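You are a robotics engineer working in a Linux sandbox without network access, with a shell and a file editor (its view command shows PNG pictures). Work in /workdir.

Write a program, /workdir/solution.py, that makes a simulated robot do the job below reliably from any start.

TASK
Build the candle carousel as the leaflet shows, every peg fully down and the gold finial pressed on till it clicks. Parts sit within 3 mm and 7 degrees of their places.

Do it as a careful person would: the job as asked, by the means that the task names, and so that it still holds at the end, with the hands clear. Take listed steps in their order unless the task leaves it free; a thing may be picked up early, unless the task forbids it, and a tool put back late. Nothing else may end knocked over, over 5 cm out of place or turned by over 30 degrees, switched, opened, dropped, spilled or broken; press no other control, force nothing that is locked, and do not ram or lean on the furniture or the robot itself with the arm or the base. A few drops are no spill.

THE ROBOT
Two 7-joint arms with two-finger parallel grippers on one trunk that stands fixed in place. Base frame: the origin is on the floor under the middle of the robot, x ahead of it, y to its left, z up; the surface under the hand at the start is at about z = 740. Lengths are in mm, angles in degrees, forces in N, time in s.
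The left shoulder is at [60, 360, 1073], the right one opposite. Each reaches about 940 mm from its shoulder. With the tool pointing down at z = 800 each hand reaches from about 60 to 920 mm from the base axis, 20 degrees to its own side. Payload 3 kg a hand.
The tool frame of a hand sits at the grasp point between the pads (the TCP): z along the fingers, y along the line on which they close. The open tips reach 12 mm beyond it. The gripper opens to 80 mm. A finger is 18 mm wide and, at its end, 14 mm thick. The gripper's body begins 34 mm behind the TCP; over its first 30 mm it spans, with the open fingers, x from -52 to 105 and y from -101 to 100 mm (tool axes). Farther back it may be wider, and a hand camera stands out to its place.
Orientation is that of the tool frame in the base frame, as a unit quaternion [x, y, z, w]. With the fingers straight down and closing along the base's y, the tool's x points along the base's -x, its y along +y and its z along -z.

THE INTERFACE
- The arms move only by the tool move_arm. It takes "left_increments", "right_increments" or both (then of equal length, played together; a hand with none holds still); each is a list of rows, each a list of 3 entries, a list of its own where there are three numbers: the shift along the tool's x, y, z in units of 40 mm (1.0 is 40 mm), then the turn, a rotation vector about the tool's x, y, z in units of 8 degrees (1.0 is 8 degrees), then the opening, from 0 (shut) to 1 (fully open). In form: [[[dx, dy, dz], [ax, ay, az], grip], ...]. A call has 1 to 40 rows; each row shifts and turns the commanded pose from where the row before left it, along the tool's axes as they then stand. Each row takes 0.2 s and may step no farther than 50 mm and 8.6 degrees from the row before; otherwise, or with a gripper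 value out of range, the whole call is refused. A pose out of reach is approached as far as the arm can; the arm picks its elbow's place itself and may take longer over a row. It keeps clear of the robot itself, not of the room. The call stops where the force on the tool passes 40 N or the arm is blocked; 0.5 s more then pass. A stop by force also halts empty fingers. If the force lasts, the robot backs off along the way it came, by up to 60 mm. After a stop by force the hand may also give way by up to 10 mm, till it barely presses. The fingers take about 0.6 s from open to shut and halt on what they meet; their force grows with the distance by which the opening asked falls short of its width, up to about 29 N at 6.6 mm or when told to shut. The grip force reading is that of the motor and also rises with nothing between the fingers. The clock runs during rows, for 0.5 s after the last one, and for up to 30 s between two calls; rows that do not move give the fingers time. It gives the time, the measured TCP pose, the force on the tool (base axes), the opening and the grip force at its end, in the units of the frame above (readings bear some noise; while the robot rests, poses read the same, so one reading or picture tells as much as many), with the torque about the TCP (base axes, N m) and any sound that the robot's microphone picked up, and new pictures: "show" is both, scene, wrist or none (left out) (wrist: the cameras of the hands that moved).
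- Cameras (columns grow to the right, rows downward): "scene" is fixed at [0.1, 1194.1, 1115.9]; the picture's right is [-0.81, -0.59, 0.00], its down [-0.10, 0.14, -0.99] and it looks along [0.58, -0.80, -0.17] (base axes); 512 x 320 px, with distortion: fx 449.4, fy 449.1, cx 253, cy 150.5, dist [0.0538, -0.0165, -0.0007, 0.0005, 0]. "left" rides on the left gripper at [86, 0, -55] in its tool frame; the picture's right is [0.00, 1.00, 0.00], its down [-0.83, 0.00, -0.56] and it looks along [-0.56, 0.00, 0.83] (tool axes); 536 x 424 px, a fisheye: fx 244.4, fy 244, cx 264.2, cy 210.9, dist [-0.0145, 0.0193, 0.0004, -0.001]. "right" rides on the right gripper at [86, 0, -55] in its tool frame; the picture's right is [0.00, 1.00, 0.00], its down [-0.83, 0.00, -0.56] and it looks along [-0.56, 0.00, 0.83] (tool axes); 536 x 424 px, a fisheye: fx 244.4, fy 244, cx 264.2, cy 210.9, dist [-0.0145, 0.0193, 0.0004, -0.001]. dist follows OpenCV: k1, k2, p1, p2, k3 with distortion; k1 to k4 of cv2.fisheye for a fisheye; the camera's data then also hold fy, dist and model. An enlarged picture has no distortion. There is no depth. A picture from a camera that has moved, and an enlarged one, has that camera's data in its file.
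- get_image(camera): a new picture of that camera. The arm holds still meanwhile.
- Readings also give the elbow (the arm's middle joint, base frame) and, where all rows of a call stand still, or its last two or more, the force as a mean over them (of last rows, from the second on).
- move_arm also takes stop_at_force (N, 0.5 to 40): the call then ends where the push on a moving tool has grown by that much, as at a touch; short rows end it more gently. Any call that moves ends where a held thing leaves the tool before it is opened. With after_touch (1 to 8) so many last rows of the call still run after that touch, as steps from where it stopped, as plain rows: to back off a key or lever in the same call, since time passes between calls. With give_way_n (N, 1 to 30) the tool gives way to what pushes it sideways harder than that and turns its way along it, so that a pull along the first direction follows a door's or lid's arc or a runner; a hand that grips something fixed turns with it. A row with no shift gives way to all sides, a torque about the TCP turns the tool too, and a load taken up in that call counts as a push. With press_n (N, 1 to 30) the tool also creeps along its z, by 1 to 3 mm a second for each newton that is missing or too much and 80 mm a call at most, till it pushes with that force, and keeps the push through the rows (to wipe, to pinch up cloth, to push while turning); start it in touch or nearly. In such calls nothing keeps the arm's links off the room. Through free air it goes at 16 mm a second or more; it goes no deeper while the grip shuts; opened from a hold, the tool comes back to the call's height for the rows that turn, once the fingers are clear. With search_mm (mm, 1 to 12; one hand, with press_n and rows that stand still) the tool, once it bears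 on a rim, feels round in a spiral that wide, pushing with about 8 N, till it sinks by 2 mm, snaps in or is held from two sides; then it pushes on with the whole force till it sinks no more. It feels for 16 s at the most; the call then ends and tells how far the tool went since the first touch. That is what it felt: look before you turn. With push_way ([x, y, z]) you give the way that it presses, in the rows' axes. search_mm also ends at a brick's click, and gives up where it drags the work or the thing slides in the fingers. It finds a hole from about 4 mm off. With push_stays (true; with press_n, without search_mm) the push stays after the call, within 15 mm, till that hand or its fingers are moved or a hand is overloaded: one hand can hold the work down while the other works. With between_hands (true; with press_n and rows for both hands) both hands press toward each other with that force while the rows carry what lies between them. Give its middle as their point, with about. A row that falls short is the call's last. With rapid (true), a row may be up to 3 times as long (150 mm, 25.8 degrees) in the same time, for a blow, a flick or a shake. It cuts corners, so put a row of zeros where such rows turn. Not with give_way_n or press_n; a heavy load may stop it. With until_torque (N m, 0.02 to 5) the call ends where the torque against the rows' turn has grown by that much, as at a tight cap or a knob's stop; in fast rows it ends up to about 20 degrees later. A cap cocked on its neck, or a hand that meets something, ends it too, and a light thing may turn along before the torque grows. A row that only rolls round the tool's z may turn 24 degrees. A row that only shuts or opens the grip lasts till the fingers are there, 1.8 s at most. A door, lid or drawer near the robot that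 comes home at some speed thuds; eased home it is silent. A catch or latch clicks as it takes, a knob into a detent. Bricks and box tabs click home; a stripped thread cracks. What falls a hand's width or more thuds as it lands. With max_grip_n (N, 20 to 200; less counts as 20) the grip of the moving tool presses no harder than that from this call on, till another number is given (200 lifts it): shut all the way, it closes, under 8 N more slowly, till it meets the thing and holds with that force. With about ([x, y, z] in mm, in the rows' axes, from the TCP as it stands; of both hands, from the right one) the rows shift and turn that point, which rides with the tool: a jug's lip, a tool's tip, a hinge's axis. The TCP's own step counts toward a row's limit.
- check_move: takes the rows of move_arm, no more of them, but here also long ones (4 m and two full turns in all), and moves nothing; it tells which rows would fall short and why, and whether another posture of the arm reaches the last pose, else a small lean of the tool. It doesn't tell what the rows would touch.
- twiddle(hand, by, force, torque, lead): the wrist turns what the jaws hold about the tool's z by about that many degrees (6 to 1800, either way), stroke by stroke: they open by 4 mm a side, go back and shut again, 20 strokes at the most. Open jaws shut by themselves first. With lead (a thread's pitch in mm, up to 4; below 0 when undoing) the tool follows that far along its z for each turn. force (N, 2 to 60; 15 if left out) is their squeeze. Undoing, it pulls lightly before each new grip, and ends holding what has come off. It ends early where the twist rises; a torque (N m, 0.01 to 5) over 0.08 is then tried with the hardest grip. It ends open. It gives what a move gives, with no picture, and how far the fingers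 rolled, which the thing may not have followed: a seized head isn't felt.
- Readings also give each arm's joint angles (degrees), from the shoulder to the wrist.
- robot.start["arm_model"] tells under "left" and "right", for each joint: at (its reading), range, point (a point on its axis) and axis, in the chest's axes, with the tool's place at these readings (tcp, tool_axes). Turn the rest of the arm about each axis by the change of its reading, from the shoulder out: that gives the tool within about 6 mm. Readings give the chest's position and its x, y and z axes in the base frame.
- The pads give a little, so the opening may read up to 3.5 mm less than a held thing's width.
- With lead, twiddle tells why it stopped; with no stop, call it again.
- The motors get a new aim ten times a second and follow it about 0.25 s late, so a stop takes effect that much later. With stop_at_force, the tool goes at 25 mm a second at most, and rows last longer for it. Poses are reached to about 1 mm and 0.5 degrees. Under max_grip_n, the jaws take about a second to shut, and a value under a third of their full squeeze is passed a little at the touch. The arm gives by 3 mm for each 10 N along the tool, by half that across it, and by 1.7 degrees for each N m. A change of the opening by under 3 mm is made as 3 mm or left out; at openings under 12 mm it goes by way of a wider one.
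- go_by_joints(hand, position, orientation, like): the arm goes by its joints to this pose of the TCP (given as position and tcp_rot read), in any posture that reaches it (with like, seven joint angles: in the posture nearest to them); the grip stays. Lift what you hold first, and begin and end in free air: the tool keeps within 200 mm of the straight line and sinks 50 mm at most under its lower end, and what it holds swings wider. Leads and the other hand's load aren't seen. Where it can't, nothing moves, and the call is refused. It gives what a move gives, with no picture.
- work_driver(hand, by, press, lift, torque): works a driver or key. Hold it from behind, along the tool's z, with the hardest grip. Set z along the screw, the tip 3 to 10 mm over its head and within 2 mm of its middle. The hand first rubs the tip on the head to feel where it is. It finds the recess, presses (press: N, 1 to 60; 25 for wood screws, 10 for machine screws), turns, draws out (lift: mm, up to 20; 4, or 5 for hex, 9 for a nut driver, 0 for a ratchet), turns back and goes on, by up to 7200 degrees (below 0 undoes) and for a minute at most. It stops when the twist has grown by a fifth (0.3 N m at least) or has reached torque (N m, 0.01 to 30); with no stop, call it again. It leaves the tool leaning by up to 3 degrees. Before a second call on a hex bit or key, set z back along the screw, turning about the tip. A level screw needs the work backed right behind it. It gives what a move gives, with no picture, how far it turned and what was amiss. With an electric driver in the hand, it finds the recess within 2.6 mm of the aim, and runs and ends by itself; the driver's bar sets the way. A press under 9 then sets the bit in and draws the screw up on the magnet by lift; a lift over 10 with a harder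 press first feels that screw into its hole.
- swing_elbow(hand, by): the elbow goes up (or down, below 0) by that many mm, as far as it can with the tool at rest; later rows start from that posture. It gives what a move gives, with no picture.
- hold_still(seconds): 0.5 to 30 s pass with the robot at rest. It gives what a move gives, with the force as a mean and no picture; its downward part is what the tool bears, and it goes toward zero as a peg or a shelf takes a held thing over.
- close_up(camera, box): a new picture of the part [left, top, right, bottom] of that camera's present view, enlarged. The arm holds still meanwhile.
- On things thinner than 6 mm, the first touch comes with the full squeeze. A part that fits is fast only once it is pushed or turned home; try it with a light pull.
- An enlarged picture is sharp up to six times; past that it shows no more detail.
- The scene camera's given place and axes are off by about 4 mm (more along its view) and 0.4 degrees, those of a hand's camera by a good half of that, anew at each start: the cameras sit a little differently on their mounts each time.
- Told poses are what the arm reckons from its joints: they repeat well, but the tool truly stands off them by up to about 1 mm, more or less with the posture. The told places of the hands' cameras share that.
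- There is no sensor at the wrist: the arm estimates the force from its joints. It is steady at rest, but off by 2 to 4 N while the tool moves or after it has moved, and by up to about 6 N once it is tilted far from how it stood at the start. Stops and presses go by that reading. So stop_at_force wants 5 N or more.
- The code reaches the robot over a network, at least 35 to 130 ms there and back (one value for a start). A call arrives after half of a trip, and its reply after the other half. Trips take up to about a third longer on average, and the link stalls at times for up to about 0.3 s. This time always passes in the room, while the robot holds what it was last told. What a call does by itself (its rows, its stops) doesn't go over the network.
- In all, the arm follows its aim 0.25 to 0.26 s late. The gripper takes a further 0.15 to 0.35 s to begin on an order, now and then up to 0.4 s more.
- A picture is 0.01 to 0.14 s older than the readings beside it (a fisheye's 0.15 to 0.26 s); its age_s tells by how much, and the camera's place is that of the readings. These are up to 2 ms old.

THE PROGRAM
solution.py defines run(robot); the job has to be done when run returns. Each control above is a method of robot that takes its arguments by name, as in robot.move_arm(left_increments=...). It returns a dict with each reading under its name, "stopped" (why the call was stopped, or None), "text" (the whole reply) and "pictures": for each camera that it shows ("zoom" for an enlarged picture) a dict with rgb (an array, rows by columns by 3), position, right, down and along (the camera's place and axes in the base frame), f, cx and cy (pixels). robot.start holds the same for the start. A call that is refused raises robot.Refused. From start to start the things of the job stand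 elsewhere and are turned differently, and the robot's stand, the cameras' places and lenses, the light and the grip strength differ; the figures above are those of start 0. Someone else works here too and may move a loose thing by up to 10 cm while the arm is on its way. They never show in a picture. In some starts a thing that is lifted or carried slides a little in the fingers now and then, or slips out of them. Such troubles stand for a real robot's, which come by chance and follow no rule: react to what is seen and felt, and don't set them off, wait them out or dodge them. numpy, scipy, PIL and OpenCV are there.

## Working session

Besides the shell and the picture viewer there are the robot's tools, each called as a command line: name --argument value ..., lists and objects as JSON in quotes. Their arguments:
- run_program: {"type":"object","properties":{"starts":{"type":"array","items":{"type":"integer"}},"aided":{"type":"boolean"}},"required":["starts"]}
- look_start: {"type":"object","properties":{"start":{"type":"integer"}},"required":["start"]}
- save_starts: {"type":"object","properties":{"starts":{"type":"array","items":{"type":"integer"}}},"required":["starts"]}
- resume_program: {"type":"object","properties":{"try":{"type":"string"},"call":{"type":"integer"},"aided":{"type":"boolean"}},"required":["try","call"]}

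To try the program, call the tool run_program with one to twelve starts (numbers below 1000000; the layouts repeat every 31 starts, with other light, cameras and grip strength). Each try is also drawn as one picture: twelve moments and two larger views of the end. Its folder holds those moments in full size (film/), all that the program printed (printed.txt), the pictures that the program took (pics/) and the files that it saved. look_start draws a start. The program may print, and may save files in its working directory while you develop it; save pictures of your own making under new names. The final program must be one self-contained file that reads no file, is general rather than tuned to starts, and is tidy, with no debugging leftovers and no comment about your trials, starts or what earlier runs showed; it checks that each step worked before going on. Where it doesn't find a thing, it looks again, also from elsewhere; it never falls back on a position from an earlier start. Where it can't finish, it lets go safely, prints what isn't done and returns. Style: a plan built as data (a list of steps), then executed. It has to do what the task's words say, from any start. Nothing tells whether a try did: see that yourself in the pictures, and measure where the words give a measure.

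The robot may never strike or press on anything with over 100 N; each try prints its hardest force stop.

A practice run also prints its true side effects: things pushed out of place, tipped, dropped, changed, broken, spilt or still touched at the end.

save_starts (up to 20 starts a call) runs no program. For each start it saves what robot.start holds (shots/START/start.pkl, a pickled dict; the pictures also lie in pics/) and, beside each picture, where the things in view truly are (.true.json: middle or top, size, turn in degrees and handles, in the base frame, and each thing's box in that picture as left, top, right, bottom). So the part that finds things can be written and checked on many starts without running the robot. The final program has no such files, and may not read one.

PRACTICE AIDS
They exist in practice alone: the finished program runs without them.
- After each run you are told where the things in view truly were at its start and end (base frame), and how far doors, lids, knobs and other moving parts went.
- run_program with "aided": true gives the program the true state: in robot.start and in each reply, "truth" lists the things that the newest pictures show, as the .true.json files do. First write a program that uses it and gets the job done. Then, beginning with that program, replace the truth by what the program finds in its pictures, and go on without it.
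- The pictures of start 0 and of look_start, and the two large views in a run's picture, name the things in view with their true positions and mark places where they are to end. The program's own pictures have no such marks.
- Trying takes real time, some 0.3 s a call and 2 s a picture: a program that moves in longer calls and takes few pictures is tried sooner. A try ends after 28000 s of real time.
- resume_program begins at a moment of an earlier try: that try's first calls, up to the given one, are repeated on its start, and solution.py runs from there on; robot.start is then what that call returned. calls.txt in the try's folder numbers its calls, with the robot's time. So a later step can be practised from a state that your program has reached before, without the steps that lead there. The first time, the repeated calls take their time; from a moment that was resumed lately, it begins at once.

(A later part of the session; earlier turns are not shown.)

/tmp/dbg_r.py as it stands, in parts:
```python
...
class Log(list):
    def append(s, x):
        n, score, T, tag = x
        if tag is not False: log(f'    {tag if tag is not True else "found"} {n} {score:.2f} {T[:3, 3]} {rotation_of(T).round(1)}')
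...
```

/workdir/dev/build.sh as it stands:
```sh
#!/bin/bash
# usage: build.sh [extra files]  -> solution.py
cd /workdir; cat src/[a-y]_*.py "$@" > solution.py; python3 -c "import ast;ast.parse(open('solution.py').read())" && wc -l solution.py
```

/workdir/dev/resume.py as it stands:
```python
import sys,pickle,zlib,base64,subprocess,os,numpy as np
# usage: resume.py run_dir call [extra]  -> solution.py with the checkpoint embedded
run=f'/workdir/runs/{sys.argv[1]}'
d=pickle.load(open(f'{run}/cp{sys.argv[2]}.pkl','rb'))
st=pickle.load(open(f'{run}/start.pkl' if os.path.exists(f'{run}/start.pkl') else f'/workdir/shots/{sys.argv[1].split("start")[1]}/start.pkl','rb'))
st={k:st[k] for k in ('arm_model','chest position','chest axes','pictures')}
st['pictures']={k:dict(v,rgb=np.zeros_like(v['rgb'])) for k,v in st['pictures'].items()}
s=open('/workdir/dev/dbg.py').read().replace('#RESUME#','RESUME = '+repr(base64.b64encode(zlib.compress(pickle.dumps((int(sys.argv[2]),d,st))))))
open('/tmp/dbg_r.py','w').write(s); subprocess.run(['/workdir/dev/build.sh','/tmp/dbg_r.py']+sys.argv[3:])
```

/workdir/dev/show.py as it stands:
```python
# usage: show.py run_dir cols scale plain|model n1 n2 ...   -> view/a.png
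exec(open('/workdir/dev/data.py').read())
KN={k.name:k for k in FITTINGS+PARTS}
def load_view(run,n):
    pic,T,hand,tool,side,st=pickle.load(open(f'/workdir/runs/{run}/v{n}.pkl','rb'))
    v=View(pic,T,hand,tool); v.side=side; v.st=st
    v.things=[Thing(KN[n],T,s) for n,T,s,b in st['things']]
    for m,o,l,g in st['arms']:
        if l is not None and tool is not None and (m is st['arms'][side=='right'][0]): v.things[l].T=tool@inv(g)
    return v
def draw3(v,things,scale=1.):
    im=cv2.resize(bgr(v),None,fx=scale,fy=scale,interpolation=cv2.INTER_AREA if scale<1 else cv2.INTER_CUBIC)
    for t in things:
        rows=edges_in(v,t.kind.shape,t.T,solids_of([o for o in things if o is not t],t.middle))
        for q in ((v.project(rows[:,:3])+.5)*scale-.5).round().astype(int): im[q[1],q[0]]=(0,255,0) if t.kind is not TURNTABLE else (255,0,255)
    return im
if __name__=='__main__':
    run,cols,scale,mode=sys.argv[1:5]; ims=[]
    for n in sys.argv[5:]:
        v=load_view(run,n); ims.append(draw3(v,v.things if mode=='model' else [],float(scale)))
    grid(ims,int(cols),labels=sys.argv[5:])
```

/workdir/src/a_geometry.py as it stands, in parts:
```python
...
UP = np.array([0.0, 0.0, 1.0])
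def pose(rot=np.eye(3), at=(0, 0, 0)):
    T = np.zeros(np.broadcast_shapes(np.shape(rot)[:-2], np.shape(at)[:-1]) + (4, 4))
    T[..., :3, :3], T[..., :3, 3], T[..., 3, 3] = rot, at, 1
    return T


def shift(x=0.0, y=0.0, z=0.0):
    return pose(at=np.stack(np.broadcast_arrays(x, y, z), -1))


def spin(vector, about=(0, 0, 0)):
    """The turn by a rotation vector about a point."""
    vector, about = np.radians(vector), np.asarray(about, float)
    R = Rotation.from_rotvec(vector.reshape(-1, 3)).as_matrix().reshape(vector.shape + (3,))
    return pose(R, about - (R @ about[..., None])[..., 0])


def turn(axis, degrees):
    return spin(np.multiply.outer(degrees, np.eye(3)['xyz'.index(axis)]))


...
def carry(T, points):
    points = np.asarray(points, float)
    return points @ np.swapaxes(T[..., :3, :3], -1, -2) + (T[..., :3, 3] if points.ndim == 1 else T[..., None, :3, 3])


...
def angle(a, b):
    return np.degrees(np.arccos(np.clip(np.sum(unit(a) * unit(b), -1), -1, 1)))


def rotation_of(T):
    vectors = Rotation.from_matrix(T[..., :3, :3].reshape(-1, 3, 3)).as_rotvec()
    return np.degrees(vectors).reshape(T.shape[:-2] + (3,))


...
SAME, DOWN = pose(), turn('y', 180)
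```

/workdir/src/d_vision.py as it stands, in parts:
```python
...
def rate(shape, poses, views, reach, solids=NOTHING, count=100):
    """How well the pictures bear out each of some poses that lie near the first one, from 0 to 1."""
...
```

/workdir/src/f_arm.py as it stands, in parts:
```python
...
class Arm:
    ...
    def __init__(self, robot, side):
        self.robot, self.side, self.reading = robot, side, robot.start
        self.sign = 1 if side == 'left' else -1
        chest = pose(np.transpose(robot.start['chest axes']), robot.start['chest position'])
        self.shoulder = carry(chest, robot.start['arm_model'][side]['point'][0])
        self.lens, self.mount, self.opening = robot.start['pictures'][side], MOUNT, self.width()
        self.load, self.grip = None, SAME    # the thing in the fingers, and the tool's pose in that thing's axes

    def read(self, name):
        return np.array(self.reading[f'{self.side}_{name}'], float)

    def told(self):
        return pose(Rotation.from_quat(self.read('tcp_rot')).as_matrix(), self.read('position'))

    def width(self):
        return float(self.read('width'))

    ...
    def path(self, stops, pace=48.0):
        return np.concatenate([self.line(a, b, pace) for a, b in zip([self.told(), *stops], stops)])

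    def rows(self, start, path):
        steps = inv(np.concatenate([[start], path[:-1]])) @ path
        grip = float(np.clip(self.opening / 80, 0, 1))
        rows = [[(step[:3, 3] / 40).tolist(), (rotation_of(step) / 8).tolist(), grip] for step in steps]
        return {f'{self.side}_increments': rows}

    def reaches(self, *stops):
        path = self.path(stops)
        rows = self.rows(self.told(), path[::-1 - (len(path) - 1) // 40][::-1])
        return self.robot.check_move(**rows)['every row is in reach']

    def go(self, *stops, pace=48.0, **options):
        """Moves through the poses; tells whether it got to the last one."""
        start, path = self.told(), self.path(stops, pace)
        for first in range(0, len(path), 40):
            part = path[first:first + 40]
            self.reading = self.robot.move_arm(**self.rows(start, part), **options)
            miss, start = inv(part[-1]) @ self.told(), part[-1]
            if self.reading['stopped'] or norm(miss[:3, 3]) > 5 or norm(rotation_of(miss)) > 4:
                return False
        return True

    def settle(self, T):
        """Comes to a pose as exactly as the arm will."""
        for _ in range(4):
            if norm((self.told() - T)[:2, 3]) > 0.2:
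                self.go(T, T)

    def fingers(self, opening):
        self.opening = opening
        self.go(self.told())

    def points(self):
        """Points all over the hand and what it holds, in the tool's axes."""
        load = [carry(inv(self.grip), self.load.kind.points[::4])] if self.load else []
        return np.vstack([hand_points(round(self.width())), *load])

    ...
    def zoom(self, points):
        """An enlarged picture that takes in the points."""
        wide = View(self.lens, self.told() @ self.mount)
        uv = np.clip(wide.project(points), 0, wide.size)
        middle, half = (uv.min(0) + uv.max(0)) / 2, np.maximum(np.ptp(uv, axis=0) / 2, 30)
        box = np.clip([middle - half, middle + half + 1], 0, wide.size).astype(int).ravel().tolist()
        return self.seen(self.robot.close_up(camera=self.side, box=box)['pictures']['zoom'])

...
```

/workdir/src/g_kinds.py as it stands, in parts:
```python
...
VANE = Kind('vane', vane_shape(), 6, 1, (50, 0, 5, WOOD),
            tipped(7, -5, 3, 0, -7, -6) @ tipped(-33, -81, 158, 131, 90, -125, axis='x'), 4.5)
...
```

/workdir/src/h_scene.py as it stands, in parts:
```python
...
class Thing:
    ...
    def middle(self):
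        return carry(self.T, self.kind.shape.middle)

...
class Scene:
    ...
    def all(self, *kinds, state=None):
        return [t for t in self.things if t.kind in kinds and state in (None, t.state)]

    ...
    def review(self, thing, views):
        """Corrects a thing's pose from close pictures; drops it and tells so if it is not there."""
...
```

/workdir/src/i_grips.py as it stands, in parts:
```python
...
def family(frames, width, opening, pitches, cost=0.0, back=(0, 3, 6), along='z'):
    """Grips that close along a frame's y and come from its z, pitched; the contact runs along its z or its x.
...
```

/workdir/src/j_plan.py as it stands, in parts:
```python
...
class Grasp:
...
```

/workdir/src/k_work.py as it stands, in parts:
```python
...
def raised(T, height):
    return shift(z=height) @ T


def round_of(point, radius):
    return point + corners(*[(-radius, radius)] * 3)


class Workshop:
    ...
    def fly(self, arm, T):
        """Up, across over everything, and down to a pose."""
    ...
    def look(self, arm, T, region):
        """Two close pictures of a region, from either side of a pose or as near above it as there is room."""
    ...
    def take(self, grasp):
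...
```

View /workdir/view/a.png

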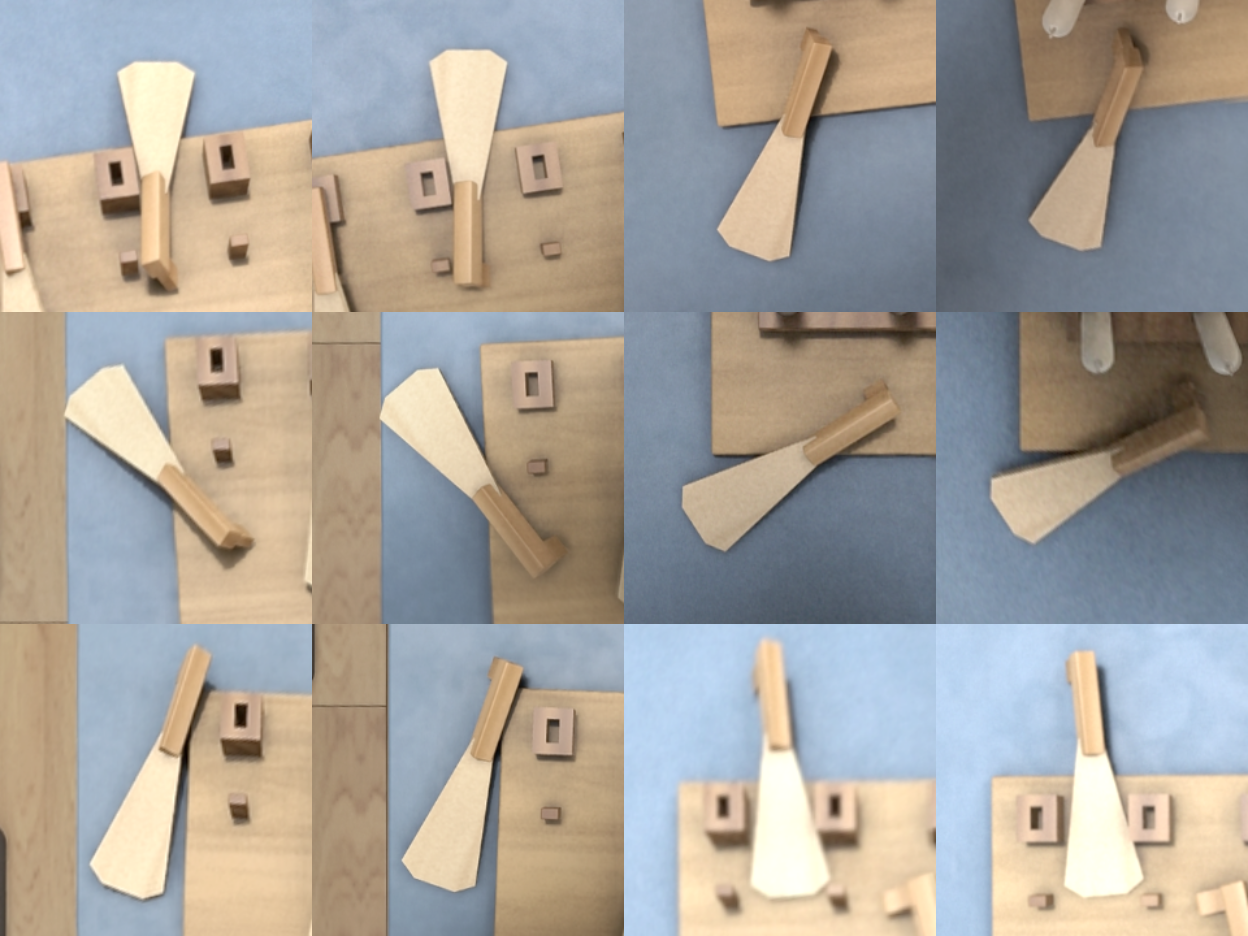

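```bash
cd /workdir && python3 - <<'E'
p='src/f_arm.py'; s=open(p).read()
s=s.replace("""        self.load, self.grip = None, SAME    # the thing in the fingers, and the tool's pose in that thing's axes
""","""        self.aim = self.told()               # the pose that the arm has last been told to hold
        self.load, self.grip = None, SAME    # the thing in the fingers, and the tool's pose in that thing's axes
""")
s=s.replace("zip([self.told(), *stops], stops)","zip([self.aim, *stops], stops)")
s=s.replace("""        start, path = self.told(), self.path(stops, pace)
        for first in range(0, len(path), 40):
            part = path[first:first + 40]
            self.reading = self.robot.move_arm(**self.rows(start, part), **options)
            miss, start = inv(part[-1]) @ self.told(), part[-1]
            if self.reading['stopped'] or norm(miss[:3, 3]) > 5 or norm(rotation_of(miss)) > 4:
                return False
        return True
""","""        path = self.path(stops, pace)
        for first in range(0, len(path), 40):
            part = path[first:first + 40]
            self.reading = self.robot.move_arm(**self.rows(self.aim, part), **options)
            miss = inv(part[-1]) @ self.told()
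            if self.reading['stopped'] or norm(miss[:3, 3]) > 5 or norm(rotation_of(miss)) > 4:
                self.aim = self.told()
                return False
            self.aim = part[-1] @ pose(at=0.25 * miss[:3, 3]) @ spin(0.25 * rotation_of(miss))
        return True
""")
s=s.replace("rows = self.rows(self.told(), path[::-1","rows = self.rows(self.aim, path[::-1")
s=s.replace("""        self.opening = opening
        self.go(self.told())""","""        self.opening = opening
        self.go(self.aim)""")
s=s.replace("""        for _ in range(4):
            if norm((self.told() - T)[:2, 3]) > 0.2:
                self.go(T, T)""","""        self.go(T, T)""")
open(p,'w').write(s)
E
cat > dev/x1.py <<'E'
def experiment(w, spy):
    arm = w.arms[1]; r = spy.r; sc = w.scene
    thing = min(sc.all(VANE, state='loose'), key=lambda t: norm(t.middle[:2] - (618, -190)))
    def roll(T): return np.degrees(np.arctan2(T[2, 1], T[2, 2])).round(1), np.degrees(np.arcsin(-T[2, 0])).round(1)
    def tool_for(rl):
        tools = [(thing.T @ g['tool'], g) for g in family(shift(19, 0, 5) @ turn('x', rl), 11, 22, [0], 0, (5,), 'x')]
        return [(T, g) for T, g in tools if (inv(thing.T) @ T)[0, 0] < 0][0]
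    arm.fingers(32)
    tool, g = tool_for(18)
    views = w.look(arm, raised(tool, 45), np.vstack([round_of(p, 8) for p in thing.points[::20]]))
    sc.review(thing, views); print(roll(thing.T), thing.points[:, 2].min())
    tool, g = tool_for(18); print(angle(tool[:3, 2], -UP))
    w.take(Grasp(thing, arm, g, tool))
    for i in range(3):
        print('width', arm.width(), 'grip', rotation_of(inv(g['tool']) @ arm.grip).round(1))
        arm.reading = spy.hold_still(seconds=3)
        v = arm.zoom(carry(arm.told() @ inv(arm.grip), VANE.points)); P = v.tool @ inv(arm.grip) @ spin(np.outer(np.arange(-30, 31, 3), (1, 0, 0)), (19, 0, 5))
        print([int(100 * rate(VANE.shape, p[None], [v], 0.5, count=300)[0]) for p in P])
    left = w.arms[0]
    M = shift(470, 0, 1040)
    w.fly(arm, M @ turn('x', 60) @ DOWN)
    for name, R in (('facing', turn('x', -120)), ('120', turn('x', -60)), ('90', turn('x', -30))):
        for tw in (0, 90):
            T = M @ R @ DOWN @ turn('z', tw)
            out = []
            for back in (90, 60, 40, 30, 20, 10, 0):
                path = left.path([raised(T @ shift(z=-150), 0), T @ shift(z=-back)])
                o = r.check_move(**left.rows(left.aim, path[::-1 - (len(path) - 1) // 40][::-1]))
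                out.append('ok' if o.get('every row is in reach') else o['text'][30:130])
            print(name, tw, out)
E
python3 dev/resume.py 015_start10 425 dev/x1.py
```

```text
1535 solution.py
```

resume_program --try "015_start10" --call 425

```text
start 10: the program ran to its end; ended at 721 s after 61 calls; force stops 0; side effects: cc vane3 is still touched; picture: runs/018_start10/film.png
truly, at the start (base frame, mm): carousel plinth middle [632.0, 19.0, 756.0], turned 138.0 degrees; carousel turntable middle [757.0, 457.0, 807.0], turned -178.0 degrees; carousel snowman middle [773.0, 275.0, 778.0], turned 24.0 degrees; carousel snowman middle [562.0, 269.0, 778.0], turned 109.0 degrees; carousel snowman middle [791.0, 227.0, 778.0], turned 93.0 degrees; carousel pillar middle [530.0, 390.0, 801.0], turned -90.0 degrees; carousel pillar middle [585.0, 390.0, 801.0], turned -90.0 degrees; carousel pillar middle [640.0, 390.0, 801.0], turned -90.0 degrees; carousel canopy middle [667.0, 248.0, 760.0], turned -90.0 degrees; vane hub middle [767.0, -391.0, 764.0], turned 116.0 degrees; carousel vane middle [507.0, -261.0, 763.0], turned -81.0 degrees; carousel vane middle [556.0, -254.0, 763.0], turned -81.0 degrees; carousel vane middle [522.0, -453.0, 750.0], turned 166.0 degrees; carousel vane middle [618.0, -190.0, 750.0], turned 90.0 degrees; carousel vane middle [705.0, -232.0, 763.0], turned -81.0 degrees; carousel vane middle [754.0, -224.0, 763.0], turned -81.0 degrees
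truly, at the end (base frame, mm): carousel plinth middle [632.0, 19.0, 756.0], turned 138.0 degrees; carousel turntable middle [632.0, 19.0, 818.0], turned -98.0 degrees; carousel snowman middle [650.0, 42.0, 793.0], turned -23.0 degrees; carousel snowman middle [643.0, -9.0, 793.0], turned -150.0 degrees; carousel snowman middle [602.0, 23.0, 793.0], turned 62.0 degrees; carousel pillar middle [587.0, -32.0, 800.0], turned 161.0 degrees; carousel pillar middle [611.0, 84.0, 800.0], turned -69.0 degrees; carousel pillar middle [698.0, 5.0, 800.0], turned -113.0 degrees; carousel canopy middle [667.0, 248.0, 760.0], turned -90.0 degrees; vane hub middle [632.0, 19.0, 886.0], turned 18.0 degrees; carousel vane middle [641.0, 50.0, 848.0], turned -83.0 degrees; carousel vane middle [683.0, -27.0, 893.0], turned -42.0 degrees; carousel vane middle [522.0, -453.0, 750.0], turned 166.0 degrees; carousel vane middle [498.0, 7.0, 1035.0], turned -1.0 degrees; carousel vane middle [581.0, 65.0, 892.0], turned 138.0 degrees; carousel vane middle [621.0, 20.0, 788.0], turned 97.0 degrees
(np.float64(-28.0), np.float64(13.4)) 739.1500047467646
16.6888326837316
width 8.3 grip [ 2.1  0.8 -0.5]
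[12, 13, 14, 15, 16, 17, 17, 18, 22, 29, 34, 38, 41, 49, 54, 50, 47, 45, 42, 34, 26]
width 8.3 grip [ 2.1  0.8 -0.5]
[12, 13, 14, 15, 16, 17, 17, 18, 22, 28, 34, 39, 41, 49, 53, 50, 45, 43, 41, 32, 24]
width 8.3 grip [ 2.1  0.8 -0.5]
[12, 12, 14, 14, 16, 17, 17, 19, 22, 29, 34, 39, 42, 48, 54, 52, 48, 45, 42, 34, 26]
facing 0 ['', '', '', '', '', '', '']
facing 90 ['', '', '', '', '', '', '']
120 0 ['', '', '', '', '', '', '']
120 90 ['', '', '', '', '', '', '']
90 0 ['', '', '', '', '', '', '']
90 90 ['', '', '', '', '', '', '']
```

```bash
cd /workdir && ls runs/018_start10/film; python3 - <<'E'
import cv2,glob,numpy as np
f=sorted(glob.glob('/workdir/runs/018_start10/film/*.png'))
ims=[cv2.resize(cv2.imread(x)[60:220,200:420],None,fx=2.4,fy=2.4,interpolation=cv2.INTER_CUBIC) for x in (f[0],f[5],f[11])]
cv2.imwrite('/workdir/view/a.png',np.hstack(ims))
E
```

```text
00_451s.png
01_477s.png
02_502s.png
03_502s.png
04_529s.png
05_557s.png
06_587s.png
07_620s.png
08_653s.png
09_653s.png
10_693s.png
11_721s.png
```

View /workdir/view/a.png

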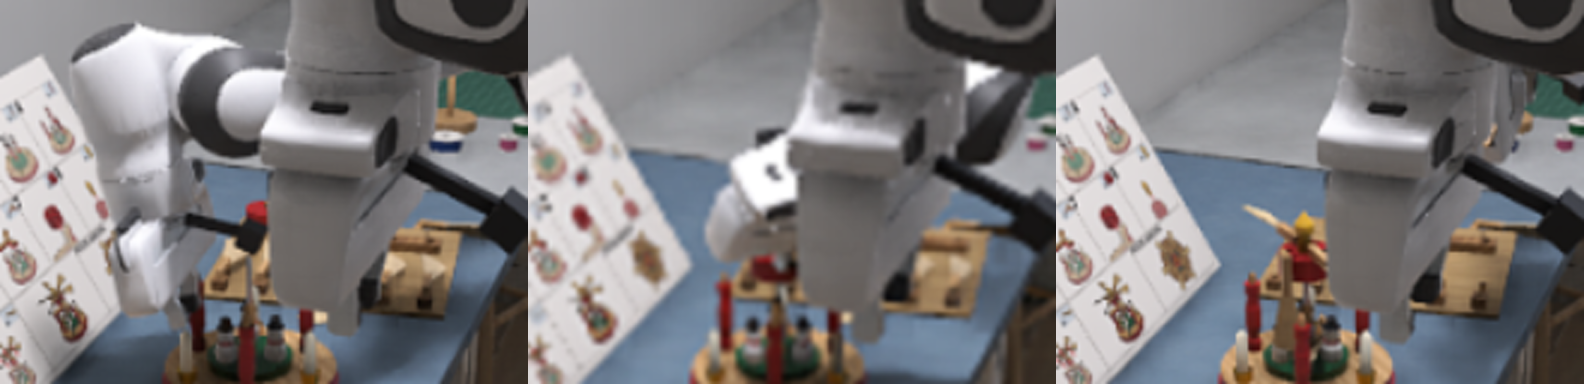

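```bash
cd /workdir && for s in 10 18; do ls runs/013_start$s/v*.pkl | sed 's/.*\/v//;s/.pkl//' | sort -n | tr '\n' ' '; echo; grep "CP.*snowman" runs/013_start$s/log.txt | tr '\n' ' '; echo; done; python3 dev/show.py 013_start10 3 0.75 model 74 78 87 99 104 113 125 129 139
```

```text
3 8 14 15 16 17 17s 20 21 22 23 23s 27 28 29 30 30s 33 34 35 36 36s 39 39s 42 44 50 52 54 63 66 68 74 76 78 87 91 93 99 102 104 113 117 119 125 127 129 139 142 144 151 153 155 160 163 165 171 173 175 184 187 189 195 197 199 208 212 214 221 223 225 234 237 239 245 247 249 254 257 259 266 
1 CP 63 fetch ['snowman'] real 229 1 CP 74 set_in ['snowman'] real 250 1 CP 87 fetch ['snowman'] real 274 1 CP 99 set_in ['snowman'] real 306 1 CP 113 fetch ['snowman'] real 344 1 CP 125 set_in ['snowman'] real 374 
3 8 14 15 16 17 17s 20 21 22 23 23s 27 28 29 30 30s 33 34 35 36 36s 39 39s 42 44 50 52 54 63 67 69 75 78 80 90 94 96 103 105 107 113 116 118 124 
1 CP 63 fetch ['snowman'] real 233 1 CP 75 set_in ['snowman'] real 265 1 CP 90 fetch ['snowman'] real 327 1 CP 103 set_in ['snowman'] real 361 1 CP 113 fetch ['snowman'] real 418 1 CP 124 set_in ['snowman'] real 435 
```

```bash
cd /workdir && python3 dev/show.py 013_start10 3 0.85 plain 74 78 87 99 104 113 125 129 139
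```

```text
(no output)
```

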